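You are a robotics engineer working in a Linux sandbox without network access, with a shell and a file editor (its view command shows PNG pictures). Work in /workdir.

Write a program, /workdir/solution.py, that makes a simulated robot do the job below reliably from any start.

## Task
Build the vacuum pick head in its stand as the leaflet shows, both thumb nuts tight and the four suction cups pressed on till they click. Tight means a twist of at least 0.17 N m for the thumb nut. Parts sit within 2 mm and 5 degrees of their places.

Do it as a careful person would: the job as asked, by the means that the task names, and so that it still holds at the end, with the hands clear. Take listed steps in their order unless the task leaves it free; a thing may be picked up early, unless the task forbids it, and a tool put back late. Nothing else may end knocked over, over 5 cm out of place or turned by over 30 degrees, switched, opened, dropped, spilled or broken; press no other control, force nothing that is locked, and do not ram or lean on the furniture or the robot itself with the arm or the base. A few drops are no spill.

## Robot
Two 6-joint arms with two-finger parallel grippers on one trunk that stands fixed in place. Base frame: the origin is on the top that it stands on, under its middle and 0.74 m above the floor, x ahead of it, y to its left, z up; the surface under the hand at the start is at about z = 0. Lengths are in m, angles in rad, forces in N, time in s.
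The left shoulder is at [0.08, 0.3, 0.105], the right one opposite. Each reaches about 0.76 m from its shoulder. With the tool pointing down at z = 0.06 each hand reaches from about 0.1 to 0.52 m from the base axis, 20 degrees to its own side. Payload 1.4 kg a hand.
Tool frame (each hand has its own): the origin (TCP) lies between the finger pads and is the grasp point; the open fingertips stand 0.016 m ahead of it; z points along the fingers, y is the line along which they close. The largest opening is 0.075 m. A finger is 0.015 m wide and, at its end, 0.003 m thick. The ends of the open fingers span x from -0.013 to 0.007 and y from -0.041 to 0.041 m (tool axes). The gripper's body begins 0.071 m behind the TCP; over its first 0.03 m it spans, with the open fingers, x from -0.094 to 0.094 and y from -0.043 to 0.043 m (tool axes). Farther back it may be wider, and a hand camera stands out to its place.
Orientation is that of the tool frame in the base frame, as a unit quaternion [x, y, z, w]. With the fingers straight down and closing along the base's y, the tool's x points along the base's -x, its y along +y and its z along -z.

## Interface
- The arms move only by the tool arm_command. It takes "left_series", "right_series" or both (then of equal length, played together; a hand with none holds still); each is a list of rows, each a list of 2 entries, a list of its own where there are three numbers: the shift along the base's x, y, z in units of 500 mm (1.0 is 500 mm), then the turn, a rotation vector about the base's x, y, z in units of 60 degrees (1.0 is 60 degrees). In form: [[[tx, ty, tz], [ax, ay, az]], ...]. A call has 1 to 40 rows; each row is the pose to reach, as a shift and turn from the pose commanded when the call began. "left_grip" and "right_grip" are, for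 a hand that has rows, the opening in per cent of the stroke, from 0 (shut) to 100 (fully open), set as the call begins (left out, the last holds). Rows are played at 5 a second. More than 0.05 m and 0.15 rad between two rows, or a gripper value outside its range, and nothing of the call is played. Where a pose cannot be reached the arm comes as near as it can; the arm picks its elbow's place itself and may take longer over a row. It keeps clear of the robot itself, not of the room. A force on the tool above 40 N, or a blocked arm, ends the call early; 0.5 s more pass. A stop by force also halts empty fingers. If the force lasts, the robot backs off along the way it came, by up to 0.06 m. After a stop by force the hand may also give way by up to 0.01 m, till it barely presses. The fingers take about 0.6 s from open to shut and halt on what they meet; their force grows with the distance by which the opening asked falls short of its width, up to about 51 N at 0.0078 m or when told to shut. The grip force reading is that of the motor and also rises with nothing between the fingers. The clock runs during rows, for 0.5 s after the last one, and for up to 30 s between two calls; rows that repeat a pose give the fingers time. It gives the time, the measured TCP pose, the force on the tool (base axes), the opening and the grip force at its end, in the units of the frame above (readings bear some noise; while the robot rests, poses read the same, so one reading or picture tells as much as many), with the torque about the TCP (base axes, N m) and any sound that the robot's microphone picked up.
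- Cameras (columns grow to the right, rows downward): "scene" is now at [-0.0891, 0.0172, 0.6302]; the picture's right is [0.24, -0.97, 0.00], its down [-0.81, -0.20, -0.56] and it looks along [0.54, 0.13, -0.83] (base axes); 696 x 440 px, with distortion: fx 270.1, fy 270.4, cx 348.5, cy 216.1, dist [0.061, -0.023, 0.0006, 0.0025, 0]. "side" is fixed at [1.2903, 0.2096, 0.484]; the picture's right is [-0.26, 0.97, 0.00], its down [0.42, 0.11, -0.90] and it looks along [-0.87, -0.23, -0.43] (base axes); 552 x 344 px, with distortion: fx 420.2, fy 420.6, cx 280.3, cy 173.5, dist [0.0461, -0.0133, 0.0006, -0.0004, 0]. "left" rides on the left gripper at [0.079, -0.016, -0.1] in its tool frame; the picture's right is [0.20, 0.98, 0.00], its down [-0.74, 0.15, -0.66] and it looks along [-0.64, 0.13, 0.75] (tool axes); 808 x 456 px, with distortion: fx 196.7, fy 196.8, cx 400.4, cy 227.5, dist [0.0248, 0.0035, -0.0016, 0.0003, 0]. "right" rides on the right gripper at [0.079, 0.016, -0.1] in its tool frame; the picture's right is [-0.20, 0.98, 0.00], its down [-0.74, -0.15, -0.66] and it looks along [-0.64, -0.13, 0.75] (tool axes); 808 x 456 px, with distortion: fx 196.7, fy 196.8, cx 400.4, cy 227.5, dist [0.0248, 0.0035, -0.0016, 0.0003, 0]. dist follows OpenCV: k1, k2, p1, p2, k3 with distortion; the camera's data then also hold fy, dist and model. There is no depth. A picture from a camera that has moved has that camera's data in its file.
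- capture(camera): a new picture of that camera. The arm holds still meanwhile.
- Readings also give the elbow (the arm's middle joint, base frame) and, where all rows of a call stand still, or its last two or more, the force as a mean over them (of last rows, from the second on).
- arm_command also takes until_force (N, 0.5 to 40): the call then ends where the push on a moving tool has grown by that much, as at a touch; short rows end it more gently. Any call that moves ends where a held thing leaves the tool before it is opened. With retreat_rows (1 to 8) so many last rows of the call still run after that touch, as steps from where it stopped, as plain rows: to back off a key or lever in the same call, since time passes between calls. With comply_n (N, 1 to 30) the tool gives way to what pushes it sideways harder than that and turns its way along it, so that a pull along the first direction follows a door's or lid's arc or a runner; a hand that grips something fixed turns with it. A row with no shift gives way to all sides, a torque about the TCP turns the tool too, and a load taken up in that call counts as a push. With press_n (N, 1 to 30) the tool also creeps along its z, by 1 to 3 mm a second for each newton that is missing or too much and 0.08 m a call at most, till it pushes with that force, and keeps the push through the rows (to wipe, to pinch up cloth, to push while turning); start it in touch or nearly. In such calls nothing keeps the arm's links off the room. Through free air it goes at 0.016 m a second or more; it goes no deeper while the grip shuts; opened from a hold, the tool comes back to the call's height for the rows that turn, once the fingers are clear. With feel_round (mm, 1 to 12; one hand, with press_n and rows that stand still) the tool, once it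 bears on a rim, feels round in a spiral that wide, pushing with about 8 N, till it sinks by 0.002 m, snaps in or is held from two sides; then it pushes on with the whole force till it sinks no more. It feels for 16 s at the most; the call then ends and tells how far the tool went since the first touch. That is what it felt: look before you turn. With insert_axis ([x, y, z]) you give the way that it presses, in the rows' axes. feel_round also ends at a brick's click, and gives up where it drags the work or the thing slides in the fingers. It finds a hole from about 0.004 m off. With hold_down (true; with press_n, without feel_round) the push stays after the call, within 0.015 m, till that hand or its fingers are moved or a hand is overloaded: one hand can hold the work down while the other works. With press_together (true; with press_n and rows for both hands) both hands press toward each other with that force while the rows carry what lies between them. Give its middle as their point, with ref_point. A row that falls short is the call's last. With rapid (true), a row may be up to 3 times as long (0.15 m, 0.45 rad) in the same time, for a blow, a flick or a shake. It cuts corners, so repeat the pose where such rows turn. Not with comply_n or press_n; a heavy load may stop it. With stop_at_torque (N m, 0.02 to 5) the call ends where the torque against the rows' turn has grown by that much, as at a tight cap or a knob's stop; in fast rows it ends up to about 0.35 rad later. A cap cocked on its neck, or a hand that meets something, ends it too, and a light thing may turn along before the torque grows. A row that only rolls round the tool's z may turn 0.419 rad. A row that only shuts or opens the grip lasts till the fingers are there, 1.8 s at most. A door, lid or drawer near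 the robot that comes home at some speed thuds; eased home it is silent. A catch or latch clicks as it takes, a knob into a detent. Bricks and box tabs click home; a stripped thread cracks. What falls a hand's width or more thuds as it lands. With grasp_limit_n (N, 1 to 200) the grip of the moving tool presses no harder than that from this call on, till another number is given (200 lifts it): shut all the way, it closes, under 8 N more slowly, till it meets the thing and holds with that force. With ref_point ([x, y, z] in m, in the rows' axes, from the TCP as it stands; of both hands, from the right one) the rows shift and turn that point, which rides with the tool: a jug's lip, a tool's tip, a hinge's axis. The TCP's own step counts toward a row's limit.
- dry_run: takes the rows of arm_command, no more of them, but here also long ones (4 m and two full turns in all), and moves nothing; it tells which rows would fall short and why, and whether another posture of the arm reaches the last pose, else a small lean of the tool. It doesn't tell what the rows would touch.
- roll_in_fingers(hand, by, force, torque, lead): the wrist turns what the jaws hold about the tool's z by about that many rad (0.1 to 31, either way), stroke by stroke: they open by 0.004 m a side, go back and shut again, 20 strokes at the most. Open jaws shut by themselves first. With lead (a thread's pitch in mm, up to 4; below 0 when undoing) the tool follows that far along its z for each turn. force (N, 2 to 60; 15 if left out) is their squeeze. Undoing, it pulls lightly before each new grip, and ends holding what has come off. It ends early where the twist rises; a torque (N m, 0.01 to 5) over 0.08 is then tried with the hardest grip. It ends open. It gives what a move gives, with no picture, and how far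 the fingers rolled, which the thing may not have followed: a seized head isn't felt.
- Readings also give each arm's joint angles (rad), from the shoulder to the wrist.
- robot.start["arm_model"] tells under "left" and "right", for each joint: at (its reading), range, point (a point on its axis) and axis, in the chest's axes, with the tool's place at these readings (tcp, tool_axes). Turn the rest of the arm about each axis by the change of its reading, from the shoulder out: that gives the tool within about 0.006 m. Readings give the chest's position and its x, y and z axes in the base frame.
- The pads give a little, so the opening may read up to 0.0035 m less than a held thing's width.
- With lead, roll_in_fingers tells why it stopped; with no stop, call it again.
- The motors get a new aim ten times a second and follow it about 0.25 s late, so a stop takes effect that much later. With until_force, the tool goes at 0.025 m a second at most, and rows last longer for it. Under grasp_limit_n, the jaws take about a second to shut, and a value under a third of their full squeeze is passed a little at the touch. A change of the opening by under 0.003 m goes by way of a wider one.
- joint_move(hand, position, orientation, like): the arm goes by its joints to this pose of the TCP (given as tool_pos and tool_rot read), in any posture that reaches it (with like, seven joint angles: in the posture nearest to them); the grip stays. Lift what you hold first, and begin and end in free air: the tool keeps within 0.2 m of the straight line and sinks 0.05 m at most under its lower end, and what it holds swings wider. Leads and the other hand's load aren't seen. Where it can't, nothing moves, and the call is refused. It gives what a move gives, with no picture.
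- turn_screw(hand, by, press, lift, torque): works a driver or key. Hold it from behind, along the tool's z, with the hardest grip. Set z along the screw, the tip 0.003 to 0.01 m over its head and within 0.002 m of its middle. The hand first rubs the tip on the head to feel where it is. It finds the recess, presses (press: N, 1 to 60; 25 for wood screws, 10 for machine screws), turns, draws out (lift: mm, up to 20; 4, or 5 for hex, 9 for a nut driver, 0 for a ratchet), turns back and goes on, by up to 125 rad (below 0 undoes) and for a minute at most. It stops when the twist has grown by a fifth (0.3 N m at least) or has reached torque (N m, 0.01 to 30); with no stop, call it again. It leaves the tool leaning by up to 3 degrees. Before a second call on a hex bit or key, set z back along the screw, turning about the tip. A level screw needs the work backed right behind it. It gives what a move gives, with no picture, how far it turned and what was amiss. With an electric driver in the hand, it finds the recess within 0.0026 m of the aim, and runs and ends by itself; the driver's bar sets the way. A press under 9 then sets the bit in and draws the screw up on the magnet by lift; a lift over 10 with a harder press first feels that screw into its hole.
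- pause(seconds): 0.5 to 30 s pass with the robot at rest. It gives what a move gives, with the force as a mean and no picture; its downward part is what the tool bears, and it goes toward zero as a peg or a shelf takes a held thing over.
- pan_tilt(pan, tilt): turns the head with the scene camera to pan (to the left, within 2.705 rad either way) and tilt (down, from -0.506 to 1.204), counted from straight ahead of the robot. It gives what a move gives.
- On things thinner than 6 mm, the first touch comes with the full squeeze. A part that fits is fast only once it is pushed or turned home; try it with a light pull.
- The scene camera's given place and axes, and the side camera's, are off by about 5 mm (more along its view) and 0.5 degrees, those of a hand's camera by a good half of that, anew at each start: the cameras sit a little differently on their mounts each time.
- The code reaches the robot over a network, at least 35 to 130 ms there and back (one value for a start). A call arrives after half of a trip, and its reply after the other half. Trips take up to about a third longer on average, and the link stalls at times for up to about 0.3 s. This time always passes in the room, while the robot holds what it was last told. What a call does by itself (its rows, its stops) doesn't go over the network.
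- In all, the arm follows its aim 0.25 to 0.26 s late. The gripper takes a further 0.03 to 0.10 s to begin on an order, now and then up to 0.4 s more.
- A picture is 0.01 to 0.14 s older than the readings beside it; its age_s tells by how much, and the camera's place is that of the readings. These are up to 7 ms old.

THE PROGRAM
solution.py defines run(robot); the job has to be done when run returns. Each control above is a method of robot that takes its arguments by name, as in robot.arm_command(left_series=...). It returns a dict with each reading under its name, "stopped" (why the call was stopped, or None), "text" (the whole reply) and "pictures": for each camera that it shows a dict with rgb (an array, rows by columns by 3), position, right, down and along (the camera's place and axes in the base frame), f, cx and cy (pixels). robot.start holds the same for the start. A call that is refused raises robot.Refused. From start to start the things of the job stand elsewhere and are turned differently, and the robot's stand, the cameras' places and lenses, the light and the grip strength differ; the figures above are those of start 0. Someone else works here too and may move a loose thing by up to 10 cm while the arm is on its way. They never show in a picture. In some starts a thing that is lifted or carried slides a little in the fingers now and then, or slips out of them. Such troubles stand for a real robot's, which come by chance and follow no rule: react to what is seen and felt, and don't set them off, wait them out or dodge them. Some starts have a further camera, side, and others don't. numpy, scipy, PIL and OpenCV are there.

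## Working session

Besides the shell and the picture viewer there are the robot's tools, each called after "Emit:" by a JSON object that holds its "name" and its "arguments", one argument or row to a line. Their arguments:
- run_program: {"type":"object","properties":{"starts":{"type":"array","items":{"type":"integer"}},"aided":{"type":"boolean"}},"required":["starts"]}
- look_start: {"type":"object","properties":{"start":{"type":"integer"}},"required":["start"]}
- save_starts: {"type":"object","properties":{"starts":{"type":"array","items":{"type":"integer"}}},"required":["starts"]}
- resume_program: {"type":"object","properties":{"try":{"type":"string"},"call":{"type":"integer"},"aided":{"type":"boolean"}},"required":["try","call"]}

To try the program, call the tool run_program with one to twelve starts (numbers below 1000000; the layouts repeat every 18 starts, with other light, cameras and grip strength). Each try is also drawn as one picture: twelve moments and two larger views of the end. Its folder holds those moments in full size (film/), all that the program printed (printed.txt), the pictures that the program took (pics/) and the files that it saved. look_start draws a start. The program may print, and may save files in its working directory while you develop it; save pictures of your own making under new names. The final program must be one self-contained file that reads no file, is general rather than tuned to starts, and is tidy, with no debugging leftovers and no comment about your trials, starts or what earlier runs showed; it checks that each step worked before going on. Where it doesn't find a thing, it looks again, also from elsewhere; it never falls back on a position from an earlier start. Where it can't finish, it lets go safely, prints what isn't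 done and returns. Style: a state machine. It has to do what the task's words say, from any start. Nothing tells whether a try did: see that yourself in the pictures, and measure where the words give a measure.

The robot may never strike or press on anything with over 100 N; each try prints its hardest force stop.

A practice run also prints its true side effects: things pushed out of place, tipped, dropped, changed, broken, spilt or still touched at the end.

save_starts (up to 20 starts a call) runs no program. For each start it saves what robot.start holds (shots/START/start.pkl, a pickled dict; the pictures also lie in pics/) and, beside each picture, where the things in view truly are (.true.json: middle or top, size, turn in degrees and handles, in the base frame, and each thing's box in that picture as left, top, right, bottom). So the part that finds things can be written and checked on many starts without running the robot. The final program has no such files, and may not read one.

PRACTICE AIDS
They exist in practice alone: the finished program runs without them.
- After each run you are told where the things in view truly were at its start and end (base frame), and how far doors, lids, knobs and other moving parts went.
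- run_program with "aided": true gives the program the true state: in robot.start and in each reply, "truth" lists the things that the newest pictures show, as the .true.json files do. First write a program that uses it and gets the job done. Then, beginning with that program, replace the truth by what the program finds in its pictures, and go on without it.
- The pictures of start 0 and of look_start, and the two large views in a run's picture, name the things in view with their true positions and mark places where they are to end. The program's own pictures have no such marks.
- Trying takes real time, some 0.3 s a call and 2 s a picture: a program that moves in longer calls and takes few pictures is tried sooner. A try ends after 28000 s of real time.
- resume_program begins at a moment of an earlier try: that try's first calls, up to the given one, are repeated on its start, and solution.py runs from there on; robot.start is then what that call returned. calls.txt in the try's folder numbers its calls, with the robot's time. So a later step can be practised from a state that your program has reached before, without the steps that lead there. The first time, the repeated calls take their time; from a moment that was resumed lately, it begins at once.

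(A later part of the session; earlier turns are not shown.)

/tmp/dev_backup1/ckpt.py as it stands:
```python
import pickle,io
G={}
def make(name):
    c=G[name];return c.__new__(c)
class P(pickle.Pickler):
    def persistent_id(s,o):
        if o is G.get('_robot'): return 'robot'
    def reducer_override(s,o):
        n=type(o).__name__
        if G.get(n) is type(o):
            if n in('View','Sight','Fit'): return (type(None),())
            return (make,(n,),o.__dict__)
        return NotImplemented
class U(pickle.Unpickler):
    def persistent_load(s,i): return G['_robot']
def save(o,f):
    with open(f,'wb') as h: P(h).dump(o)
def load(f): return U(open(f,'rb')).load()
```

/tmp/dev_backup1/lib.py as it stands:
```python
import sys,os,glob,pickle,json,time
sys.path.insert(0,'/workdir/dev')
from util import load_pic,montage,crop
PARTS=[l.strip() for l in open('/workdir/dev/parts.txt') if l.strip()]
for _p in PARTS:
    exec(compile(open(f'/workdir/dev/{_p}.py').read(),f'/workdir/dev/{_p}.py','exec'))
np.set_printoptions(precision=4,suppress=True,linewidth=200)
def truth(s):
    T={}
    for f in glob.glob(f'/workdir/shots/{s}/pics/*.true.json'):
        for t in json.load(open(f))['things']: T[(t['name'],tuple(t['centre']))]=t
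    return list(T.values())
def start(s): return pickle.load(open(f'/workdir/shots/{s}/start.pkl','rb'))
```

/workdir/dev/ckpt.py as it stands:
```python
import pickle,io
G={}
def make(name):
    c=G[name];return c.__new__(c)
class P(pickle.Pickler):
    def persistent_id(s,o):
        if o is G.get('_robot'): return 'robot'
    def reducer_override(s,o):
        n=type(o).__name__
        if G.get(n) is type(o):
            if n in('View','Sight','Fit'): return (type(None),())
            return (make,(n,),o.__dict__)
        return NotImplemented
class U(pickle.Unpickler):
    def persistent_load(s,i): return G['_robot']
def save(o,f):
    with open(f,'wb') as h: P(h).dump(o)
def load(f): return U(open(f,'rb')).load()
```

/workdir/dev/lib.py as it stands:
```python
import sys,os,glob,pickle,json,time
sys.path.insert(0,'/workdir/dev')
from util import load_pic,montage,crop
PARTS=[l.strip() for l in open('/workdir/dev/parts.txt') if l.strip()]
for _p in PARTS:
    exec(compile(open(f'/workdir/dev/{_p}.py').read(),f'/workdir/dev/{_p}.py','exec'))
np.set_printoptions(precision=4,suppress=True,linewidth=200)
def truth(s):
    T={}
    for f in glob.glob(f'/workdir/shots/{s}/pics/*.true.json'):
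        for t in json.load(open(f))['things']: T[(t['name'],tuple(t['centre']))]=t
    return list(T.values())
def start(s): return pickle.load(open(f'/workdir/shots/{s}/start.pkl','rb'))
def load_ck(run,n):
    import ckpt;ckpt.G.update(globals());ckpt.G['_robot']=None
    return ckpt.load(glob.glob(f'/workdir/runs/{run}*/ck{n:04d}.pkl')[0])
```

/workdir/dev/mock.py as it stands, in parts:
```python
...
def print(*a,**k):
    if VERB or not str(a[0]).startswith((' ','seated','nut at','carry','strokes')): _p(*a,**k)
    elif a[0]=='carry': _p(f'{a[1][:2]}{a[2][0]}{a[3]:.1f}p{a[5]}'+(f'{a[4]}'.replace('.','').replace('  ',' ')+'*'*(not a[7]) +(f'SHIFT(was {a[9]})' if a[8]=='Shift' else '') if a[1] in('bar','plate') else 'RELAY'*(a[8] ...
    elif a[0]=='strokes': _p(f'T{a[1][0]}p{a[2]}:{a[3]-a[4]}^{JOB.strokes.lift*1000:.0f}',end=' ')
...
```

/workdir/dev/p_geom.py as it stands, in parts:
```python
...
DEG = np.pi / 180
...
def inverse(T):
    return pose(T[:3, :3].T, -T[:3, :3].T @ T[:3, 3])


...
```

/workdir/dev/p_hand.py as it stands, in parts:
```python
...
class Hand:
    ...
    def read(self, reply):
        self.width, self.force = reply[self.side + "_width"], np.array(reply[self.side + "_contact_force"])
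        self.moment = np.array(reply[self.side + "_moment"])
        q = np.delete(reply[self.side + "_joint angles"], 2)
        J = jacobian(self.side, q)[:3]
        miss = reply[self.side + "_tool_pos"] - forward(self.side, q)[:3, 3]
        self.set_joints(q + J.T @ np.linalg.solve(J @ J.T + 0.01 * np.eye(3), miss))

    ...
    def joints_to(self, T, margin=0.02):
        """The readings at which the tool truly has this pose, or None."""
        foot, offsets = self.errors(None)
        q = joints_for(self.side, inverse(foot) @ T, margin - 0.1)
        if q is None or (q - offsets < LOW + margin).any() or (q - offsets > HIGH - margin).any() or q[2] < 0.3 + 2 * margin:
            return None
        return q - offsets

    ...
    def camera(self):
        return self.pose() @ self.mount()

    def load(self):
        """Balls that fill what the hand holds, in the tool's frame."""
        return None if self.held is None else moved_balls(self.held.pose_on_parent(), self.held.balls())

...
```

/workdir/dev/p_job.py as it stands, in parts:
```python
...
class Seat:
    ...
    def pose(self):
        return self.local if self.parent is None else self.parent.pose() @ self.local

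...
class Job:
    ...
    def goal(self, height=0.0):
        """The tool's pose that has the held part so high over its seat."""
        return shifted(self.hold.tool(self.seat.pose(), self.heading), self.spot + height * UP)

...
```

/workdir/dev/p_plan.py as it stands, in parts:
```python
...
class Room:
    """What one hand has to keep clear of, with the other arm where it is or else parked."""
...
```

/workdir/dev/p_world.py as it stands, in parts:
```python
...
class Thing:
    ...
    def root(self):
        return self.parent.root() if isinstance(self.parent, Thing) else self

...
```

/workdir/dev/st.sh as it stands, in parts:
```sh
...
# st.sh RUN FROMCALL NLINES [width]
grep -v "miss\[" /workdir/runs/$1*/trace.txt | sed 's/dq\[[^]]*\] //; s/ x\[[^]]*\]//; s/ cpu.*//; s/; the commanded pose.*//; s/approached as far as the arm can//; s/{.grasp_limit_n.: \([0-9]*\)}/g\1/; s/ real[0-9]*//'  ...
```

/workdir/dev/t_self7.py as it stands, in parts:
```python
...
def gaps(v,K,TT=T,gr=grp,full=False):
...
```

```bash
cd /workdir/runs; sed -n 1292,1490p 025_start180/trace.txt | grep -v "miss\[" | sed 's/dq\[[^]]*\] //; s/ x\[[^]]*\]//; s/ cpu.*//; s/{.grasp_limit_n.: \([0-9]*\)}/g\1/; s/ real[0-9]*//' | cut -c1-170 | head -110; cat ../dev/dev_tail.py | head -90
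```

```text
carry cup left 2.92 [0. 0. 8.] 45 0.9 True Carry 2.9
=== approach #701 t1324
  #702 t1334 l n26 p[122.2 -12.9 95.9] lag[3 8 15 -16 10 6] F[-0 -2 4] w32.6
  #703 LOOK l True sup0.95 z4.9 jump[-1.4 0.8 1.2][0.3 -0.0 -0.7] bo1.0 cu1.0 cu1.0
      sees cup s0.96 at[123.4 -18.6 10.0] up[0.0 0.0] yaw13.6 true[128 -23 21] yaw-167.0 tilt0 err[-4.6 4.4 -0.0]
  #704 t1336 l n6 p[122.7 -12.4 54.2] lag[-4 11 19 -25 9 14] F[-1 0 3] w32.6
  #705 LOOK l True sup0.90 z2.8 jump[-1.0 0.7 0.5][0.2 0.2 -0.2] bo1.0 cu1.0 cu0.9 cu0.9
      sees cup s0.96 at[123.7 -18.7 10.0] up[0.0 0.0] yaw13.6 true[128 -23 21] yaw-167.0 tilt0 err[-4.3 4.3 -0.0]
  #706 t1338 l n5 p[122.5 -12.0 32.8] lag[-7 14 13 -21 -15 9] F[-2 -0 3] w32.6
  #707 LOOK l True sup0.77 z1.6 jump[0.5 0.5 0.5][0.1 0.0 0.1] bo0.7 cu0.8 cu0.8 cu0.8
      sees cup s0.77 at[123.8 -18.8 10.0] up[0.0 0.0] yaw13.7 true[128 -23 21] yaw-167.0 tilt0 err[-4.2 4.2 -0.0]
  #708 t1340 l n2 p[122.4 -12.4 30.8] lag[-2 10 8 -14 -10 -10] F[-2 2 2] w32.6
      nudge[0.5 1.1 1.3] -> [-0.2 0.2 -1.1] [0.0 0.3 -0.1]
=== take #708 t1340
  #709 t1342 l n4 p[122.2 -13.0 31.2] lag[-1 10 7 -10 -4 -7] F[-2 1 1] w19.1 g25
  #710 LOOK l True sup0.76 z2.7 jump[0.0 0.7 -0.1][0.1 -0.1 -0.1] bo0.7 cu0.7 cu0.7 cu0.8
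      sees cup s0.75 at[123.9 -18.9 10.0] up[0.0 0.0] yaw13.7 true[128 -23 21] yaw-167.0 tilt0 err[-4.1 4.1 -0.0]
  #711 t1345 l n6 p[121.8 -10.9 54.4] lag[-5 -14 -15 9 -10 -10] F[-2 -1 -4] w19.1
  #712 LOOK l True sup0.90 z3.8 jump[-0.3 0.6 0.1][0.2 0.1 -0.1] bo1.0 cu0.8 cu0.9 cu0.9
      held cup s0.84 at[122.6 -17.1 33.6] up[0.5 -0.2] yaw13.7 true[128 -21 44] yaw-167.0 tilt1 err[-5.3 3.8 0.6]
=== bring #712 t1345
  #713 t1352 l n29 p[557.9 67.7 146.9] lag[2 -31 11 -14 7 11] F[10 -4 3] w19.1
  #714 LOOK l True sup0.88 z4.2 jump[0.4 1.4 -2.0][0.3 0.2 0.5] pl0.8 cu1.0 st0.9 st0.9 st0.9 ba1.0 nu0.8
      held cup s0.99 at[558.9 68.2 125.4] up[4.3 -1.6] yaw68.2 true[570 59 135] yaw-112.0 tilt1 err[-10.2 8.9 1.3]
  #715 t1356 l n4 p[560.3 64.5 139.4] lag[6 -31 21 -24 7 -7] F[10 -4 3] w19.1
  #716 LOOK l True sup0.83 z2.7 jump[-0.0 0.6 -1.3][0.3 0.1 0.1] pl0.8 cu0.9 st0.9 st0.8 st0.9 st0.5 ba0.9 nu0.9
      held cup s0.91 at[562.4 63.8 118.7] up[0.3 -0.8] yaw67.2 true[573 55 129] yaw-113.0 tilt4 err[-10.6 8.6 0.7]
=== insert #716 t1356
  #717 t1357 l n2 p[559.6 63.6 135.5] lag[4 22 10 -13 -9 15] F[-2 2 2] w19.1
      nudge[0.5 1.3 2.3] -> [-0.3 -0.3 -0.3] [0.4 0.7 -0.4]
  #718 LOOK l True sup0.81 z5.8 jump[0.1 -0.1 2.2][-0.1 -0.2 0.1] pl0.7 cu0.9 st0.8 st0.8 st0.9 st0.5 ba0.9 nu0.9
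      held cup s0.89 at[561.7 62.0 118.1] up[0.6 -0.5] yaw67.0 true[572 53 128] yaw-114.0 tilt3 err[-10.1 8.9 1.1]
  #719 t1359 l n2 p[559.5 63.7 134.6] lag[-1 -32 29 -32 8 9] F[9 -4 3] w19.1
   push 0 0.0 [12.7]
  #720 t1360 l n2 p[559.4 63.6 134.2] lag[-1 -22 18 -19 11 -12] F[8 -4 4] w19.1
   push 0 0.0 [12.4]
  #721 t1361 l n2 p[559.6 63.9 131.8] lag[-0 37 23 18 11 -10] F[1 -0 6] w19.1
   push 2 0.0 [10.]
  #722 t1362 l n2 p[560.1 63.8 131.7] lag[1 37 30 13 10 -10] F[2 -1 9] w19.1
   push 2 0.0 [9.9]
  #723 t1363 l n2 p[559.9 63.4 130.8] lag[2 48 37 47 11 -10] F[-1 1 7] w19.1
   push 4 0.0 [9.]
  #724 LOOK l True sup0.81 z2.5 jump[0.3 -0.2 1.8][0.0 -0.2 -0.1] pl0.8 cu0.8 st0.9 st0.7 st0.9 st0.5 ba0.8 nu0.9
      held cup s0.83 at[562.8 61.4 113.2] up[-0.6 0.1] yaw67.2 true[572 52 123] yaw-114.0 tilt5 err[-9.3 9.4 1.2]
  depth [10.9]
  #725 t1365 l n3 p[558.4 65.1 136.0] lag[-3 21 -17 11 -4 13] F[-8 3 -2] w19.1
  #726 LOOK l True sup0.81 z3.5 jump[-0.6 -0.5 -1.1][0.1 0.2 -0.1] pl0.7 cu0.8 st0.8 st0.8 st0.9 st0.6 ba0.8 nu0.9
      held cup s0.82 at[560.0 62.9 115.4] up[0.6 -0.4] yaw67.2 true[570 54 125] yaw-114.0 tilt3 err[-9.8 8.9 1.4]
  spot [0.  0.4 0. ]
  #727 t1367 l n2 p[558.4 64.3 135.4] lag[-2 17 -12 -24 14 9] F[-7 2 -2] w19.1
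      nudge[-1.7 -0.1 -1.0] -> [-1.1 -0.3 -0.5] [0.3 0.4 -0.1]
  #728 LOOK l True sup0.82 z1.5 jump[-0.2 0.2 -0.1][0.0 0.1 0.0] pl0.7 cu0.8 st0.8 st0.8 st0.9 st0.6 ba0.9 nu0.9
      held cup s0.85 at[560.5 62.9 115.6] up[0.7 -0.4] yaw67.2 true[570 54 126] yaw-114.0 tilt3 err[-9.4 8.9 0.6]
  #729 t1369 l n2 p[559.9 64.2 136.2] lag[-3 16 -12 -18 14 9] F[-5 3 -1] w19.1
      nudge[-1.3 -0.1 0.3] -> [0.5 -0.5 1.3] [0.3 0.3 -0.0]
  #730 t1370 l n2 p[560.6 64.2 134.0] lag[-5 -27 18 -14 -7 10] F[9 -6 3] w19.1
   push 0 0.0 [12.2]
  #731 t1371 l n2 p[560.5 63.9 132.6] lag[-0 14 18 -14 11 -12] F[6 -1 6] w19.1
   push 0 0.0 [10.7]
  #732 t1372 l n2 p[561.0 63.3 132.0] lag[-0 23 20 20 15 -10] F[5 -2 7] w19.1
   push 0 0.0 [10.2]
  #733 t1373 l n2 p[561.2 63.6 131.2] lag[-4 34 30 48 13 -9] F[4 -2 9] w19.1
   push 2 0.0 [9.3]
  #734 t1374 l n2 p[561.1 63.7 130.3] lag[-3 47 34 81 10 -9] F[4 -2 11] w19.1
   push 4 0.0 [8.4]
  #735 LOOK l True sup0.82 z2.6 jump[0.7 0.2 2.3][-0.1 -0.3 0.0] pl0.7 cu0.9 st0.8 st0.8 st0.9 st0.7 ba0.9 nu0.9
      held cup s0.88 at[564.5 62.0 113.1] up[-1.0 0.4] yaw67.3 true[574 53 123] yaw-113.0 tilt5 err[-9.7 9.1 1.1]
  depth [10.8]
  #736 t1377 l n3 p[558.4 65.7 135.6] lag[-2 18 -14 5 -1 -9] F[-9 4 -4] w19.1
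  #737 LOOK l True sup0.82 z2.5 jump[-0.4 0.1 -1.1][0.3 0.1 -0.1] pl0.7 cu0.8 st0.9 st0.8 st0.9 st0.6 ba0.8 nu0.9
      held cup s0.85 at[560.2 64.2 114.9] up[0.7 -0.5] yaw67.2 true[570 55 126] yaw-113.0 tilt3 err[-9.6 9.1 -0.1]
  spot [-0.4  0.4  0. ]
  #738 t1379 l n2 p[559.7 64.8 136.1] lag[-2 17 -11 -19 -1 13] F[-7 4 -2] w19.1
      nudge[-1.2 1.0 -1.4] -> [0.6 -0.1 0.2] [0.0 0.4 0.1]
  #739 LOOK l True sup0.81 z1.5 jump[-0.2 0.1 0.5][-0.0 0.0 0.1] pl0.7 cu0.9 st0.8 st0.8 st0.9 st0.6 ba0.9 nu0.9
      held cup s0.91 at[561.8 63.1 117.0] up[0.4 -0.1] yaw67.5 true[572 54 127] yaw-113.0 tilt4 err[-10.1 9.1 1.0]
  #740 t1380 l n2 p[560.0 64.6 133.8] lag[-2 -26 16 -13 -11 -13] F[8 -4 1] w19.1
   push 0 0.0 [11.9]
  #741 t1381 l n2 p[559.9 63.5 132.2] lag[2 22 21 -17 -2 -10] F[2 -2 4] w19.1
   push 0 0.0 [10.3]
  #742 t1382 l n2 p[560.6 64.3 132.1] lag[-2 22 25 -20 6 -9] F[1 -1 4] w19.1
   push 0 0.0 [10.3]
  #743 t1383 l n2 p[560.7 64.1 131.4] lag[-0 33 33 15 13 -10] F[-1 1 5] w19.1
   push 2 0.0 [9.6]
  #744 t1384 l n2 p[560.6 64.3 131.4] lag[2 26 29 62 14 -8] F[5 -2 7] w19.1
   push 4 0.0 [9.6]
  #745 LOOK l True sup0.83 z1.4 jump[0.3 -0.0 1.1][-0.0 -0.2 -0.0] pl0.7 cu0.9 st0.8 st0.8 st0.8 st0.7 ba0.9 nu0.9
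      held cup s0.87 at[563.8 62.3 113.1] up[-1.1 0.3] yaw67.2 true[573 53 123] yaw-114.0 tilt5 err[-9.5 9.4 1.1]
  depth [10.8]
  #746 t1386 l n3 p[558.4 65.4 137.8] lag[1 25 -22 16 7 9] F[-6 2 -2] w19.1
  #747 LOOK l True sup0.82 z1.3 jump[-0.3 0.0 -0.4][0.1 0.1 0.0] pl0.7 cu0.9 st0.7 st0.8 st0.9 st0.6 ba0.9 nu0.9
      held cup s0.91 at[560.6 63.6 117.9] up[0.2 -0.1] yaw67.4 true[570 54 128] yaw-113.0 tilt4 err[-9.4 9.6 0.9]
  spot [-0.7  0.7  0. ]
  #748 t1388 l n2 p[558.6 65.5 136.2] lag[1 24 -15 13 7 -9] F[-7 2 -2] w19.1
      nudge[-0.5 -0.1 1.6] -> [-0.1 -0.0 0.4] [0.2 0.1 -0.1]
  #749 LOOK l True sup0.84 z1.5 jump[-0.1 0.2 0.2][0.2 0.0 -0.1] pl0.8 cu0.9 st0.9 st0.8 st0.9 st0.7 ba0.9 nu0.9
      held cup s0.91 at[560.9 64.0 116.9] up[0.2 -0.4] yaw67.1 true[571 55 127] yaw-114.0 tilt4 err[-10.1 8.9 0.9]
  #750 t1390 l n2 p[558.3 65.8 133.9] lag[-5 -19 8 -12 -11 15] F[8 -5 3] w19.1
   push 0 0.0 [12.1]
  #751 t1391 l n2 p[558.7 65.7 132.3] lag[-4 28 14 -17 -8 8] F[-0 -1 4] w19.1
   push 0 0.0 [10.5]
  #752 t1392 l n2 p[559.3 65.5 132.3] lag[3 29 17 -17 11 -14] F[2 -2 7] w19.1
   push 0 0.0 [10.5]
  #753 t1392 l n2 p[558.6 64.3 131.5] lag[4 39 26 43 14 -11] F[0 -0 6] w19.1
   push 2 0.0 [9.7]
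  #754 t1394 l n2 p[559.2 65.3 130.5] lag[-2 50 36 48 15 -11] F[2 -2 10] w19.1
   push 4 0.0 [8.7]
  #755 LOOK l True sup0.82 z2.4 jump[0.4 0.3 2.0][-0.1 -0.2 0.1] pl0.8 cu0.8 st0.8 st0.8 st0.9 st0.7 ba0.9 nu0.9
      held cup s0.81 at[562.3 63.6 113.1] up[-0.5 0.3] yaw67.4 true[572 54 123] yaw-113.0 tilt5 err[-9.8 9.7 1.1]
  depth [10.7]

# ================= development only =================
import sys as _sys, time as _time, pickle as _pickle, traceback as _tb
_sys.path.insert(0, '/workdir/dev')
import ckpt as _ck
np.set_printoptions(precision=3, suppress=True, linewidth=220)
def _f(v, k=1000, n=1): return '[' + ' '.join(f'{x*k:.{n}f}' for x in np.ravel(v)) + ']'
class _Robot:
    def __init__(s, r, n): s.r, s.start, s.Refused, s.n, s.truth, s.t, s.log = r, r.start, r.Refused, n, None, 0, []
    def __getattr__(s, name):
        def f(**k):
            rep = getattr(s.r, name)(**k); s.n += 1
            s.truth = rep.get('truth', s.truth); s.t = rep.get('time', s.t)
            s.log.append((s.n, name, k, {a: b for a, b in rep.items() if a not in ('pictures', 'truth', 'arm_model')}))
            extra = [l for l in rep['text'].split('\n') if not l.startswith(('left_', 'right_', 'time', 'chest', 'head', 'truth', 'Picture', 'picture', 'ok', 'OK', 'stops so far')) and 'joints allow' not in l and l.strip()]
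            if name != 'capture' and (rep['stopped'] or extra): print(f'  #{s.n} {name} !!', rep['stopped'], str(extra)[:400])
            return rep
        return f
_send = Hand.send
def send(self, aims, width=None, **o):
    q0 = self.q.copy(); ok = _send(self, aims, width, **o); r = self.world.robot
    print(f'  #{r.n} t{r.t:.0f} {self.side[0]} n{len(aims)} p{_f(self.pose()[:3,3])} dq{_f(self.q-q0,n=0)} lag{_f(self.aim-self.q,n=0)} F{_f(self.force,1,0)} w{self.width*1000:.1f}' + (f' {({k:v for k,v in o.items() if "series" not in k})}' if o else ''))
    return ok
Hand.send = send
_move = Hand.move
def move(self, T, *a, **o):
    ok = _move(self, T, *a, **o); d = difference(self.pose(), T)
    print(f'      miss{_f(d[:3])} {_f(d[3:],1/DEG)}'); return ok
Hand.move = move
_nudge = Hand.nudge
def nudge(self, T, points, *a, **o):
    b = self.miss(T, points); ok = _nudge(self, T, points, *a, **o)
    print(f'      nudge{_f(b)} -> {_f(self.miss(T, points))} {_f(difference(self.pose(), T)[3:],1/DEG)}'); return ok
Hand.nudge = nudge
_NAMES = {'bar': 'vacuum bar', 'plate': 'keeper plate', 'stem': 'cup stem', 'cup': 'suction cup', 'nut': 'thumb nut', 'block': 'stem block', 'board': 'peg board'}
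_MID = {'bar': 11, 'plate': 4, 'stem': 15.5, 'cup': 11, 'nut': 8, 'block': 10, 'board': 8}
def _truth(world, t):
    T = world.robot.truth; T = T['things'] if isinstance(T, dict) else T
    if not T or t.kind not in _NAMES: return ''
    c = apply(t.pose(), (0, 0, _MID[t.kind] * MM)); m = [x for x in T if x['name'] == _NAMES[t.kind]]
    if not m: return ''
    x = min(m, key=lambda x: norm(x['centre'] - c))
    return f" true{_f(x['centre'],n=0)} yaw{x['yaw']} tilt{x['tilt']} err{_f(c-x['centre'])}"
_look = World.look
def look(self, hand, thing, *a, **k):
    p0 = hand.pose(); t0 = _time.process_time(); ok = _look(self, hand, thing, *a, **k); s = self.sight; d = difference(hand.pose(), p0); fit = s.fit; n = self.robot.n
    sup = ' '.join(f'{t.kind[:2]}{s.support(t):.1f}' for i, t in enumerate(s.things) if fit.share[fit.owner == i].sum() > 12 and norm(t.pose()[:3,3]-hand.pose()[:3,3]) < .13)
    print(f'  #{n} LOOK {hand.side[0]} {ok} sup{fit.support()[0]:.2f} z{fit.surprise:.1f} jump{_f(d[:3])}{_f(d[3:],1/DEG)} {sup} cpu{_time.process_time()-t0:.1f}')
    t = thing or hand.held
    if t is not None:
        print(f'      {"held" if t is hand.held else "sees"} {t.kind} s{s.support(t):.2f} at{_f(t.pose()[:3,3])} up{_f(t.pose()[:2,2],1/DEG)} yaw{yaw_of(t.pose())/DEG:.1f} x{_f(self.belief.x[t.slot])}' + _truth(self, t))
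    if _OVERLAY and len(fit.owner):
        im = cv2.resize(s.view.rgb, None, fx=2, fy=2, interpolation=cv2.INTER_CUBIC).clip(0, 255).astype(np.uint8)
        for uv, f in zip(fit.outline.pixels(fit.x), fit.found):
            cv2.circle(im, tuple((((uv + .5) * 2 - .5) * 16).round().astype(int).tolist()), 11, (0, 255, 0) if f else (255, 0, 0), -1, cv2.LINE_AA, 4)
        cv2.imwrite(f'ov{n:04d}.jpg', im[:700, 300:1316][::-1, ::-1, ::-1], [cv2.IMWRITE_JPEG_QUALITY, 88])
    return ok
World.look = look
def run(robot):
    r = _Robot(robot, _RESUME[1] if _RESUME else 0); _ck.G.update(globals()); _ck.G['_robot'] = r; t0 = _time.time()
    r.truth = robot.start.get('truth')
    if _RESUME: job, state = _ck.load(_RESUME[0])
    else: job, state = Job(r), 'prepare'
    try:
        if _HOOK: state = _HOOK(job, state)
        while state and state != _STOP:
            print(f'=== {state} #{r.n} t{r.t:.0f} real{_time.time()-t0:.0f}'); _ck.save((job, state), f'ck{r.n:04d}.pkl')
            state = job.step(state) if hasattr(job, 'step') else getattr(job, state)()
        print(f'=== END {state} #{r.n} t{r.t:.0f} real{_time.time()-t0:.0f}'); _ck.save((job, state), f'ck{r.n:04d}.pkl')
    except Exception: print(_tb.format_exc())
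    for h in job.world.hands.values(): print(' ', h.side, 'foot', _f(job.world.belief.x[h.foot_slot]), 'off', _f(job.world.belief.x[h.offset_slot]), 'lag', _f(h.lag.state.T, n=0))
    _pickle.dump(r.log, open('log.pkl', 'wb'))
```

```bash
cd /workdir/dev; cat > t_tr.py <<'EOF'
import sys,pickle,glob
L=pickle.load(open(glob.glob(f'/workdir/runs/{sys.argv[1]}*/log.pkl')[0],'rb'))
ns=[int(a) for a in sys.argv[3:]];pat=sys.argv[2].split(',')
for n,name,k,rep in L:
    if n in ns and 'truth' in rep:
        T=rep['truth'];T=T['things'] if isinstance(T,dict) else T
        print(n,' | '.join(f"{t['name'][-6:]} {[round(c*1000,1) for c in t['centre']]} y{t['yaw']} t{t['tilt']}" for t in T if any(p in t['name'] for p in pat)))
EOF
python3 t_tr.py 025_start180 stem,vacuum,keeper,nut 714 724 735; python3 - <<'EOF'
import cv2,numpy as np
ims=[cv2.imread(f'/workdir/runs/025_start180/ov{n:04d}.jpg') for n in (718,724)]
cv2.imwrite('/tmp/a.png',np.hstack([i[150:650,200:900] for i in ims]))
EOF
```

```text
(no output)
```

View /tmp/a.png

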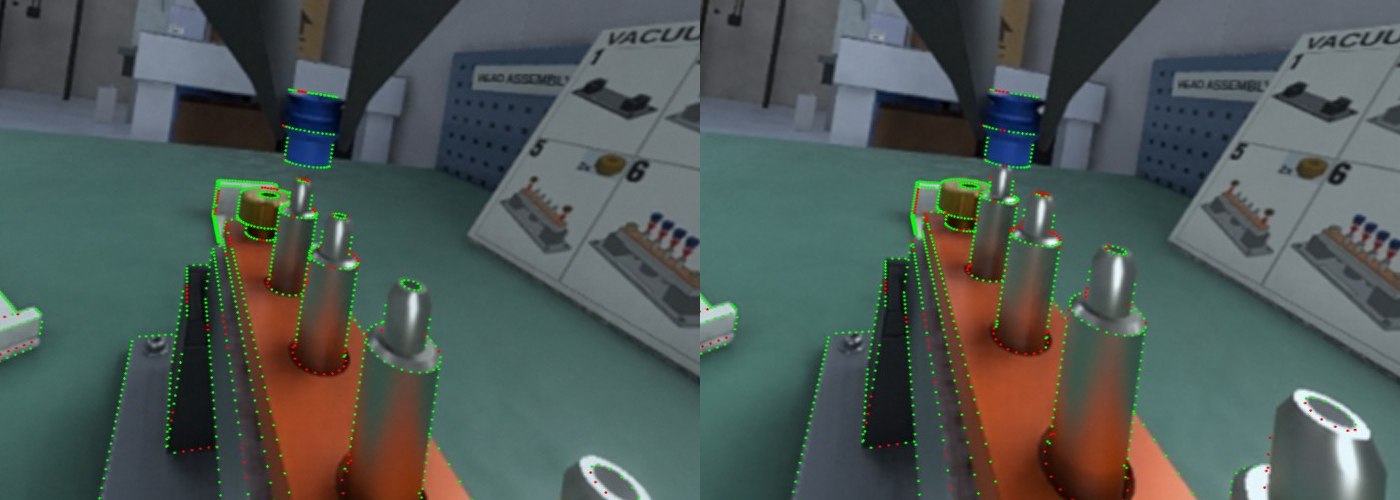

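```bash
cd /workdir/dev; ls ../runs/025_start180 | grep -v "^ck\|^ov"; ls ../runs/025_start180/ck07*; cat > /tmp/t.py <<'EOF'
exec(open('/workdir/dev/lib.py').read())
job,st=load_ck('025_start180',716);w=job.world;h=job.hand
print(st,h.pose(),'pitch',np.arccos(-h.pose()[2,2])/DEG,'cam',h.camera()[:3,3])
for t in w.things:
    if t.root().kind=='stand': print(t.kind,t.pose()[:3,3]*1000,(inverse(h.pose())@t.pose())[:3,3]*1000)
print(job.seat.pose()[:3,3]);r=Room(h,but=[job.part])
for hh in (0.017,0.01,0):
    q=h.joints_to(job.goal(hh));print(hh,q,r.gaps(q,h.width))
EOF
python3 /tmp/t.py; grep -n "sees stem.*true\|sees nut.*true" ../runs/025_start180/trace.txt | tail -30 | sed 's/ x\[[^]]*\]//' | cut -c1-170 | tail -12;  grep -A3 "^seated stem" -B1 ../runs/025_start180/trace.txt | grep "sees stem" | sed 's/ x\[[^]]*\]//'
```

```text
calls.txt
film
film.png
log.pkl
pics
printed.txt
solution.py
trace.txt
../runs/025_start180/ck0701.pkl
../runs/025_start180/ck0708.pkl
../runs/025_start180/ck0712.pkl
../runs/025_start180/ck0716.pkl
../runs/025_start180/ck0788.pkl
../runs/025_start180/ck0790.pkl
../runs/025_start180/ck0794.pkl
insert [[-0.5958  0.429   0.679   0.5602]
 [ 0.2951  0.9032 -0.3117  0.0651]
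 [-0.747   0.0147 -0.6647  0.1381]
 [ 0.      0.      0.      1.    ]] pitch 48.34055837139124 cam [0.4429 0.1026 0.1424]
stand [514.8602  62.7418  -0.    ] [129.5205 -23.6075  61.7506]
plate [513.9174  62.0303  71.1364] [ 76.7358 -23.6103  14.0478]
stem [562.2319  62.1388  67.0532] [51.0334 -2.8452 49.5327]
stem [530.1842  62.0187  67.0432] [ 70.0986 -16.7024  27.817 ]
stem [498.3722  61.6018  67.0485] [ 88.9243 -30.7262   6.3438]
stem [466.3006  61.7362  67.2963] [107.8862 -44.36   -15.6388]
bar [513.8345  62.0124  45.3075] [ 96.0732 -24.0412  31.1656]
nut [425.5123  61.3312  78.2701] [123.8702 -62.0631 -50.5013]
nut [602.263   62.8151  78.8951] [18.5381 15.1129 68.6307]
[0.5618 0.0624 0.1023]
0.017 [0.4401 0.5134 1.31   0.4287 1.5305 0.0175] [0.016  0.0393 0.2361 0.3454]
0.01 [0.4402 0.5143 1.3364 0.4014 1.5306 0.0175] [0.01   0.0323 0.2371 0.3448]
0 [0.4403 0.5169 1.3721 0.3631 1.5307 0.0177] [0.0057 0.0223 0.2384 0.344 ]
798:      sees nut s0.80 at[602.1 62.6 84.3] up[-0.1 0.0] yaw0.2 true[608 55 92] yaw29.0 tilt0 err[-5.9 7.6 0.3]
852:      sees nut s0.82 at[602.1 62.6 83.2] up[-0.2 0.1] yaw0.2 true[608 55 91] yaw75.0 tilt0 err[-5.9 7.6 0.2]
904:      sees nut s0.85 at[602.2 62.6 82.1] up[-0.2 0.1] yaw0.2 true[608 55 90] yaw119.0 tilt0 err[-5.8 7.6 0.1]
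958:      sees nut s0.88 at[602.2 62.6 81.0] up[-0.2 0.1] yaw0.2 true[608 55 89] yaw163.0 tilt0 err[-5.8 7.6 0.0]
1002:      sees nut s0.81 at[602.3 62.6 80.1] up[-0.2 0.2] yaw0.2 true[608 55 88] yaw-113.0 tilt0 err[-5.8 7.6 0.1]
1026:      sees nut s0.72 at[602.3 62.6 79.6] up[-0.2 0.2] yaw0.2 true[608 55 88] yaw89.0 tilt0 err[-5.7 7.7 -0.4]
1044:      sees nut s0.73 at[602.3 62.7 79.3] up[-0.3 0.2] yaw0.2 true[608 55 87] yaw14.0 tilt0 err[-5.7 7.7 0.3]
1052:      sees nut s0.72 at[602.4 62.7 79.2] up[-0.3 0.2] yaw0.2 true[608 55 87] yaw-26.0 tilt0 err[-5.7 7.8 0.2]
1112:      sees nut s0.85 at[602.4 62.9 78.8] up[-0.3 0.2] yaw0.2 true[608 55 87] yaw-135.0 tilt0 err[-5.6 7.9 -0.2]
1119:      sees nut s0.87 at[425.7 62.2 79.1] up[-0.0 0.0] yaw0.2 true[432 55 87] yaw-4.0 tilt0 err[-6.3 7.2 0.1]
1123:      sees nut s0.91 at[425.7 62.2 79.1] up[-0.0 0.0] yaw0.2 true[432 55 87] yaw-4.0 tilt0 err[-6.3 7.2 0.1]
1289:      sees nut s0.83 at[425.8 62.2 78.2] up[-0.0 0.0] yaw0.3 true[432 55 87] yaw-142.0 tilt0 err[-6.2 7.2 -0.8]
      sees stem s0.77 at[562.0 63.7 68.0] up[-0.7 -0.1] yaw0.7 true[568 54 83] yaw-96.0 tilt0 err[-6.2 9.7 0.5]
      sees stem s0.83 at[531.1 63.0 67.5] up[-0.8 0.2] yaw0.7 true[537 54 83] yaw-113.0 tilt0 err[-6.1 9.1 -0.0]
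      sees stem s0.88 at[499.4 62.8 67.4] up[-0.6 0.3] yaw0.3 true[505 54 83] yaw-124.0 tilt0 err[-5.7 8.8 -0.1]
      sees stem s0.79 at[466.1 62.7 67.9] up[-0.6 0.6] yaw0.0 true[473 55 83] yaw-121.0 tilt0 err[-7.1 7.8 0.4]
```

```bash
cd /workdir/dev; sed -n 1292,1400p ../runs/025_start180/trace.txt | grep "held cup" | cut -c1-200 | head -8; python3 - <<'EOF'
import cv2,numpy as np,glob
fs=sorted(glob.glob('/workdir/runs/025_start180/pics/*'));print(len(fs),fs[:3])
ims=[cv2.imread(f'/workdir/runs/025_start180/ov{n:04d}.jpg') for n in (710,712,714,716)]
cv2.imwrite('/tmp/a.png',np.hstack([cv2.resize(i[210:350,450:570],None,fx=3,fy=3,interpolation=cv2.INTER_CUBIC) for i in ims]))
EOF
```

```text
      held cup s0.84 at[122.6 -17.1 33.6] up[0.5 -0.2] yaw13.7 x[0.1 -0.4 0.3 -7.8 -2.2 0.4] true[128 -21 44] yaw-167.0 tilt1 err[-5.3 3.8 0.6]
      held cup s0.99 at[558.9 68.2 125.4] up[4.3 -1.6] yaw68.2 x[-0.3 5.6 1.5 64.9 5.1 -2.6] true[570 59 135] yaw-112.0 tilt1 err[-10.2 8.9 1.3]
      held cup s0.91 at[562.4 63.8 118.7] up[0.3 -0.8] yaw67.2 x[-0.3 5.5 1.5 69.8 1.0 -3.0] true[573 55 129] yaw-113.0 tilt4 err[-10.6 8.6 0.7]
      held cup s0.89 at[561.7 62.0 118.1] up[0.6 -0.5] yaw67.0 x[-0.3 5.4 1.4 71.8 -0.4 -3.1] true[572 53 128] yaw-114.0 tilt3 err[-10.1 8.9 1.1]
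      held cup s0.83 at[562.8 61.4 113.2] up[-0.6 0.1] yaw67.2 x[-0.3 5.4 1.4 71.8 -1.8 -3.2] true[572 52 123] yaw-114.0 tilt5 err[-9.3 9.4 1.2]
      held cup s0.82 at[560.0 62.9 115.4] up[0.6 -0.4] yaw67.2 x[-0.3 5.4 1.4 72.1 -1.7 -3.2] true[570 54 125] yaw-114.0 tilt3 err[-9.8 8.9 1.4]
      held cup s0.85 at[560.5 62.9 115.6] up[0.7 -0.4] yaw67.2 x[-0.3 5.3 1.3 75.9 -2.3 -3.2] true[570 54 126] yaw-114.0 tilt3 err[-9.4 8.9 0.6]
      held cup s0.88 at[564.5 62.0 113.1] up[-1.0 0.4] yaw67.3 x[-0.3 5.4 1.4 77.0 -2.3 -3.2] true[574 53 123] yaw-113.0 tilt5 err[-9.7 9.1 1.1]
576 ['/workdir/runs/025_start180/pics/000_left.json', '/workdir/runs/025_start180/pics/000_left.png', '/workdir/runs/025_start180/pics/000_right.json']
```

View /tmp/a.png

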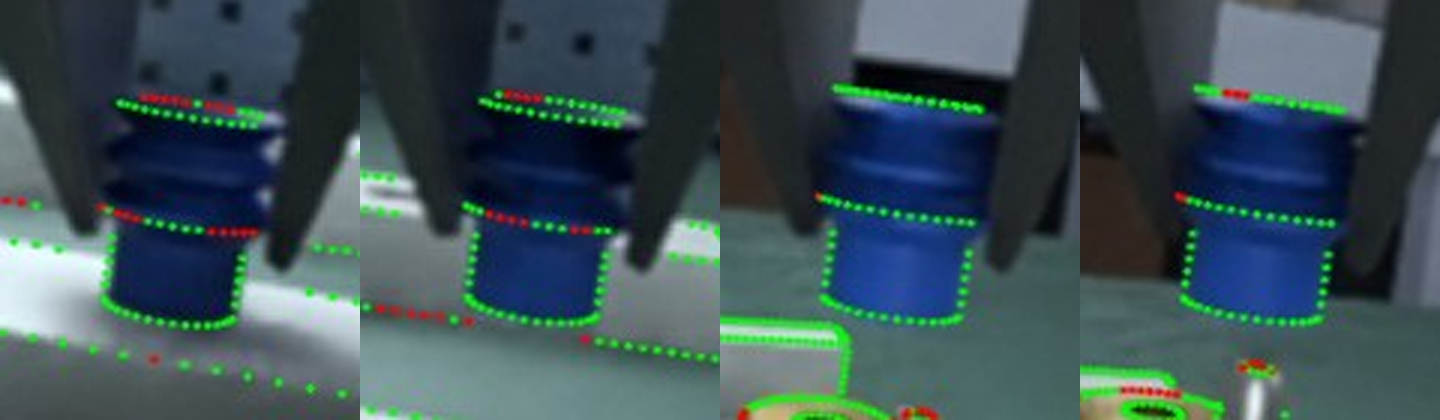

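```bash
cd /workdir/dev; sed -n '1842,1895p;2280,2380p' ../runs/025_start180/trace.txt | grep -v "miss\[\|nudge\[" | sed 's/dq\[[^]]*\] //; s/ x\[[^]]*\]//; s/ cpu.*//; s/{.grasp_limit_n.: \([0-9]*\)}/g\1/; s/ real[0-9]*//; s/lag\[[^]]*\]//; s/jump\[[^]]*\]\[[^]]*\]//' | cut -c1-140; cat /tmp/o0
```

```text
insert: the cup doesn't go into its seat
=== recover #952 t1597
  #953 t1599 l n6 p[559.0 70.8 165.5]  F[-1 -0 -4] w19.1
  #954 LOOK l True sup0.86 z2.9  pl0.8 cu0.9 st0.9 st0.8 st0.9 ba1.0 nu0.8
      held cup s0.90 at[563.0 68.7 144.7] up[0.6 -0.2] yaw77.9 true[570 54 156] yaw-104.0 tilt7 err[-6.9 14.6 -0.3]
=== bring #954 t1599
  #955 t1606 l n27 p[132.2 -14.5 58.8]  F[0 0 4] w19.1
  #956 LOOK l True sup0.82 z6.4  bo0.9 cu0.9 cu0.7 cu0.7
      held cup s0.87 at[131.7 -19.5 40.4] up[0.5 -0.5] yaw-3.9 true[132 -27 52] yaw174.0 tilt7 err[-0.2 7.4 -0.6]
  #957 t1608 l n4 p[129.2 -10.8 44.5]  F[0 1 2] w19.1
  #958 LOOK l True sup0.77 z2.5  bo0.8 cu0.8 cu0.7 cu0.8
      held cup s0.84 at[128.5 -15.5 25.0] up[0.2 -0.4] yaw-5.2 true[129 -23 36] yaw173.0 tilt7 err[-0.5 7.5 -0.0]
=== insert #958 t1608
  #959 t1610 l n2 p[130.0 -11.3 43.8]  F[0 1 4] w19.1
  #960 LOOK l True sup0.79 z1.5  bo0.8 cu0.9 cu0.8 cu0.8
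      held cup s0.88 at[128.5 -15.9 24.1] up[0.3 -0.5] yaw-5.2 true[129 -24 36] yaw173.0 tilt7 err[-0.5 8.0 -0.9]
  #961 t1611 l n2 p[129.8 -13.0 44.0]  F[0 -0 3] w19.1
  #962 t1612 l n2 p[129.0 -11.5 39.9]  F[1 0 4] w19.1
   push 0 0.0 [10.]
  #963 t1613 l n2 p[128.8 -11.3 36.0]  F[2 1 4] w19.1
   push 0 0.0 [6.1]
  #964 t1614 l n2 p[130.0 -14.2 35.6]  F[2 1 4] w19.1
   push 0 0.0 [5.8]
  #965 t1615 l n2 p[129.4 -13.8 35.1]  F[2 0 6] w19.1
   push 2 0.0 [5.3]
  #966 LOOK l True sup0.73 z2.6  bo0.7 cu0.9 cu0.6 cu0.7
      held cup s0.87 at[128.8 -19.1 16.1] up[0.1 0.5] yaw-5.3 true[129 -27 28] yaw173.0 tilt8 err[-0.2 8.0 -0.9]
  depth [6.1]
=== release #966 t1615
  #967 t1616 l n1 p[130.4 -14.4 36.2]  F[2 -0 2] w19.1
  #968 t1617 l n2 p[129.5 -12.4 34.2]  F[2 -1 0] w30.9 g200
  #969 LOOK l False sup0.70 z3.0  bo0.7 cu0.5 cu0.7 cu0.7
      sees cup s0.53 at[128.3 -17.3 10.0] up[0.0 0.0] yaw14.6 true[178 -12 21] yaw-167.0 tilt0 err[-49.7 -5.3 -0.0]
  #970 t1620 l n6 p[129.0 -11.3 60.6]  F[-0 -1 -4] w30.9
  #971 LOOK l False sup0.73 z3.5  bo0.8 cu0.4 cu0.7 cu0.7
      sees cup s0.37 at[128.3 -17.3 10.0] up[0.0 0.0] yaw14.6 true[178 -12 21] yaw-167.0 tilt0 err[-49.7 -5.3 -0.0]
release: the cup isn't where it was thought to be
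=== recover #971 t1620
=== withdraw #971 t1620
  #972 t1621 l n1 p[129.1 -10.9 60.9]  F[-0 -3 -3] w30.9
  #973 t1622 l n2 p[128.0 -9.2 59.4]  F[-2 0 -4] w33.9 g200
  #974 t1624 l n8 p[127.2 -8.2 98.7]  F[-1 -1 -5] w33.9
=== survey #974 t1624
  #976 t1635 l n48 p[-6.7 583.9 196.2]  F[1 -5 -5] w33.9
  board 1.54 [0.201 0.002] 14
=== choose #977 t1635
carry cup left 3.3 [0. 0. 8.] 45 0.9 True Carry 3.5
=== approach #977 t1635
  #979 t1657 l n41 p[274.3 27.9 96.7]  F[5 -2 2] w31.7
  #980 LOOK l True sup0.81 z3.6  bo1.0 cu1.0 cu0.9
      sees cup s0.94 at[273.8 19.5 10.0] up[0.0 0.0] yaw14.9 true[275 10 21] yaw-167.0 tilt0 err[-1.2 9.5 -0.0]
   push 0 0.0 [10.2]
  #1157 t1858 l n2 p[273.9 24.9 37.0]  F[0 1 4] w18.7
   push 0 0.0 [6.5]
  #1158 t1859 l n2 p[275.1 23.7 36.5]  F[-1 1 5] w18.7
   push 0 0.0 [6.]
  #1159 t1860 l n2 p[274.9 23.8 36.0]  F[-2 1 6] w18.7
   push 2 0.0 [5.5]
  #1160 LOOK l True sup0.77 z4.2  bo0.7 cu0.7 cu0.8 cu0.9
      held cup s0.92 at[277.5 20.1 16.7] up[-0.6 0.8] yaw55.5 true[278 7 28] yaw-128.0 tilt7 err[-0.6 13.3 -0.3]
  depth [6.7]
=== release #1160 t1860
  #1161 t1861 l n1 p[275.1 23.8 37.7]  F[-0 -0 2] w18.7
  #1162 t1862 l n2 p[274.6 24.5 36.8]  F[0 -2 2] w30.6 g200
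  #1163 LOOK l False sup0.74 z3.9  bo0.7 cu0.7 cu0.8 cu0.4
      sees cup s0.43 at[276.1 21.6 10.0] up[0.0 0.0] yaw15.5 true[309 -20 11] yaw163.0 tilt180 err[-32.9 41.6 10.0]
  #1164 t1865 l n6 p[273.2 27.0 61.8]  F[-2 -1 -4] w30.6
  #1165 LOOK l False sup0.78 z3.7  bo0.7 cu0.8 cu0.8 cu0.4
      sees cup s0.37 at[276.1 21.6 10.0] up[0.0 0.0] yaw15.5 true[309 -20 11] yaw163.0 tilt180 err[-32.9 41.6 10.0]
release: the cup isn't where it was thought to be
=== recover #1165 t1865
=== withdraw #1165 t1865
  #1166 t1867 l n1 p[273.3 27.9 61.4]  F[0 -1 -4] w30.6
  #1167 t1868 l n2 p[273.0 28.2 61.1]  F[-0 -1 -5] w34.0 g200
  #1168 t1870 l n8 p[272.6 28.8 100.0]  F[-1 -2 -4] w34.0
=== survey #1168 t1870
  #1170 t1881 l n44 p[-11.5 585.1 196.9]  F[2 -4 -4] w34.0
  board 1.26 [0.203 0.003] 15
  #1172 t1891 l n32 p[236.4 291.0 221.5]  F[3 2 4] w75.1
  board 0.75 [0.2   0.008] 14
  #1174 t1899 l n16 p[177.9 167.4 219.6]  F[3 -1 4] w75.1
  board 1.08 [0.202 0.005] 15
  #1177 t1914 l n44 p[-9.8 585.2 197.2]  F[1 -5 -4] w75.1
  #1178 t1917 r n10 p[245.2 -282.4 220.6]  F[-3 -2 -5] w75.0
  board 0.72 [0.236 0.025] 10
  #1180 t1924 r n16 p[175.8 -153.3 223.3]  F[0 -3 -5] w75.0
  board 0.93 [0.206 0.022] 8
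=== choose #1181 t1924
carry cup left 3.96 [0. 0. 8.] 53 1.1 True Carry 4.2
=== approach #1181 t1924
  #1182 t1952 r n18 p[216.8 -298.8 202.2]  F[1 1 4] w75.0
  #1183 t1961 l n40 p[276.1 31.0 95.6]  F[4 -1 1] w32.3
  #1184 LOOK l False sup0.76 z3.9  bo1.0 cu1.0 cu0.2
      sees cup s0.21 at[276.1 21.6 10.0] up[0.0 0.0] yaw15.5 true[309 -20 11] yaw163.0 tilt180 err[-32.9 41.6 10.0]
approach: the cup isn't where it was thought to be
=== recover #1184 t1961
=== withdraw #1184 t1961
  #1185 t1963 l n1 p[275.8 31.0 95.5]  F[4 -2 1] w32.3
  #1186 t1965 l n2 p[275.5 31.1 95.6]  F[6 -3 1] w34.1 g200
  #1187 t1967 l n8 p[275.3 31.4 132.7]  F[-0 -1 -4] w34.1
=== survey #1187 t1967
  #1188 t1976 l n40 p[-10.8 584.3 198.2]  F[0 -5 -4] w34.1
  board 1.26 [0.203 0.003] 15
  #1190 t1986 l n32 p[236.5 292.4 220.5]  F[3 2 4] w74.8
  board 0.79 [0.2   0.007] 14
  #1192 t1993 l n16 p[175.6 167.0 220.2]  F[3 -1 2] w74.8
  board 1.11 [0.202 0.005] 15
  #1195 t2006 l n44 p[-10.0 585.5 196.3]  F[2 -5 -5] w74.8
  #1196 t2009 r n10 p[244.4 -280.5 221.0]  F[-3 -2 -5] w75.0
  board 0.81 [0.186 0.014] 11
  #1198 t2015 r n16 p[177.0 -154.7 223.3]  F[-0 -3 -3] w75.0
  board 0.9 [0.207 0.021] 7
=== choose #1199 t2015
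carry cup right 3.96 [0. 0. 8.] 56 1.2 True Carry 4.2
=== scout #1199 t2015
  #1200 t2038 r n24 p[521.6 75.5 127.9]  F[-8 -6 -3] w75.0
  #1201 LOOK r True sup0.83 z4.5  st0.9 pl0.8 st0.8 st0.9 st0.9 st0.9 ba0.9 nu0.5 nu0.9
      sees stand s0.91 at[516.4 68.2 0.0] up[0.0 0.0] yaw1.7
=== choose #1201 t2038
carry cup right 3.6 [0. 0. 8.] 53 1.1 True Carry 3.8
=== approach #1201 t2038
  #1202 t2063 r n33 p[265.8 10.4 96.0]  F[0 -1 4] w32.2
  #1203 LOOK r False sup0.72 z4.8  bo0.9 cu0.7 cu0.1
      sees cup s0.08 at[272.0 16.4 10.0] up[0.0 -0.0] yaw15.1 true[226 -2 21] yaw-167.0 tilt0 err[46.0 18.4 -0.0]
approach: the cup isn't where it was thought to be
=== recover #1203 t2063
=== withdraw #1203 t2063
  #1204 t2066 r n1 p[265.5 10.5 95.8]  F[1 -1 3] w32.2
  #1205 t2067 r n2 p[265.4 10.5 95.5]  F[1 -1 4] w33.7 g200
  #1206 t2069 r n8 p[265.2 7.9 131.6]  F[-1 1 -4] w33.7
=== survey #1206 t2069
  #1207 t2074 r n20 p[212.8 -293.7 201.7]  F[0 2 -3] w33.7
  board 1.26 [ 0.2   -0.002] 14
  #1209 t2084 l n32 p[233.7 289.2 221.2]  F[3 1 3] w74.8
  board 0.8 [ 0.145 -0.005] 10
  #1211 t2090 l n16 p[173.3 162.1 220.0]  F[3 -2 3] w74.8
  board 1.09 [0.198 0.   ] 15
  #1214 t2103 l n44 p[-12.9 581.4 196.9]  F[2 -5 -5] w74.8
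  #1215 t2106 r n10 p[243.2 -275.2 222.4]  F[-2 -0 -5] w74.7
  board 0.93 [ 0.192 -0.001] 15
  #1217 t2113 r n16 p[178.5 -151.0 219.6]  F[-1 -3 -5] w74.7
  board 1.1 [0.19  0.004] 14
=== choose #1218 t2113
carry cup right 3.71 [0. 0. 8.] 53 1.1 True Carry 3.9
=== approach #1218 t2113
  #1219 t2134 r n15 p[262.7 17.1 96.1]  F[1 1 3] w31.8
  #1220 LOOK r False sup0.74 z5.3  bo0.9 cu0.7 cu0.1
      sees cup s0.10 at[272.0 16.4 10.0] up[0.0 -0.0] yaw15.1 true[226 -2 21] yaw-167.0 tilt0 err[46.0 18.4 -0.0]
approach: the cup isn't where it was thought to be
=== give_up #1220 t2134
Not done: 4 cup to fit
=== finish #1220 t2134
[ 538 1013 1024]
3440 3429 3309 3206 3203 3198 3191 3159 3152 3136 
```

```bash
cd /workdir/runs; for s in 181 182 183 191 193; do echo "--- $s"; grep -n "^[a-z_]*: \|!!" 025_start$s/trace.txt | grep -v "torque grew\|snap" | sed 's/; the commanded pose.*//' | cut -c1-190 | head -24; done
```

```text
--- 181
1259:  #671 arm_command !! stopped in row 9 (left hand): the held thing left the tool
1260:tighten: stopped in row 9 (left hand): the held thing left the tool
1431:  #766 arm_command !! stopped in row 23 (left hand): the held thing left the tool
1432:tighten: stopped in row 23 (left hand): the held thing left the tool
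1462:  #785 arm_command !! stopped in row 22 (left hand): the held thing left the tool
1463:tighten: stopped in row 22 (left hand): the held thing left the tool
1535:  #828 arm_command !! stopped in row 11 (left hand): the held thing left the tool
1536:tighten: stopped in row 11 (left hand): the held thing left the tool
1551:reach_nut: the nut isn't where it was thought to be
1566:reach_nut: the nut isn't where it was thought to be
1581:reach_nut: the nut isn't where it was thought to be
1596:reach_nut: the nut isn't where it was thought to be
1755:leave_nut: the nut isn't where it was thought to be
--- 182
611:  #308 arm_command !! None ["right hand out of reach, approached as far as the arm can: row 1 (row 1: the arm would meet the robot's body; short by 0.009 m and 0.017 rad)"]
612:approach: the arm can't get there
910:tighten: the fingers don't hold the part as they should
925:reach_nut: the nut isn't where it was thought to be
940:reach_nut: the nut isn't where it was thought to be
955:reach_nut: the nut isn't where it was thought to be
970:reach_nut: the nut isn't where it was thought to be
985:reach_nut: the nut isn't where it was thought to be
1000:reach_nut: the nut isn't where it was thought to be
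--- 183
283:insert: the stem doesn't go into its seat
--- 191
--- 193
928:leave_nut: the nut isn't where it was thought to be
978:  #505 arm_command !! stopped in row 12 (left hand): the held thing left the tool
979:tighten: stopped in row 12 (left hand): the held thing left the tool
```

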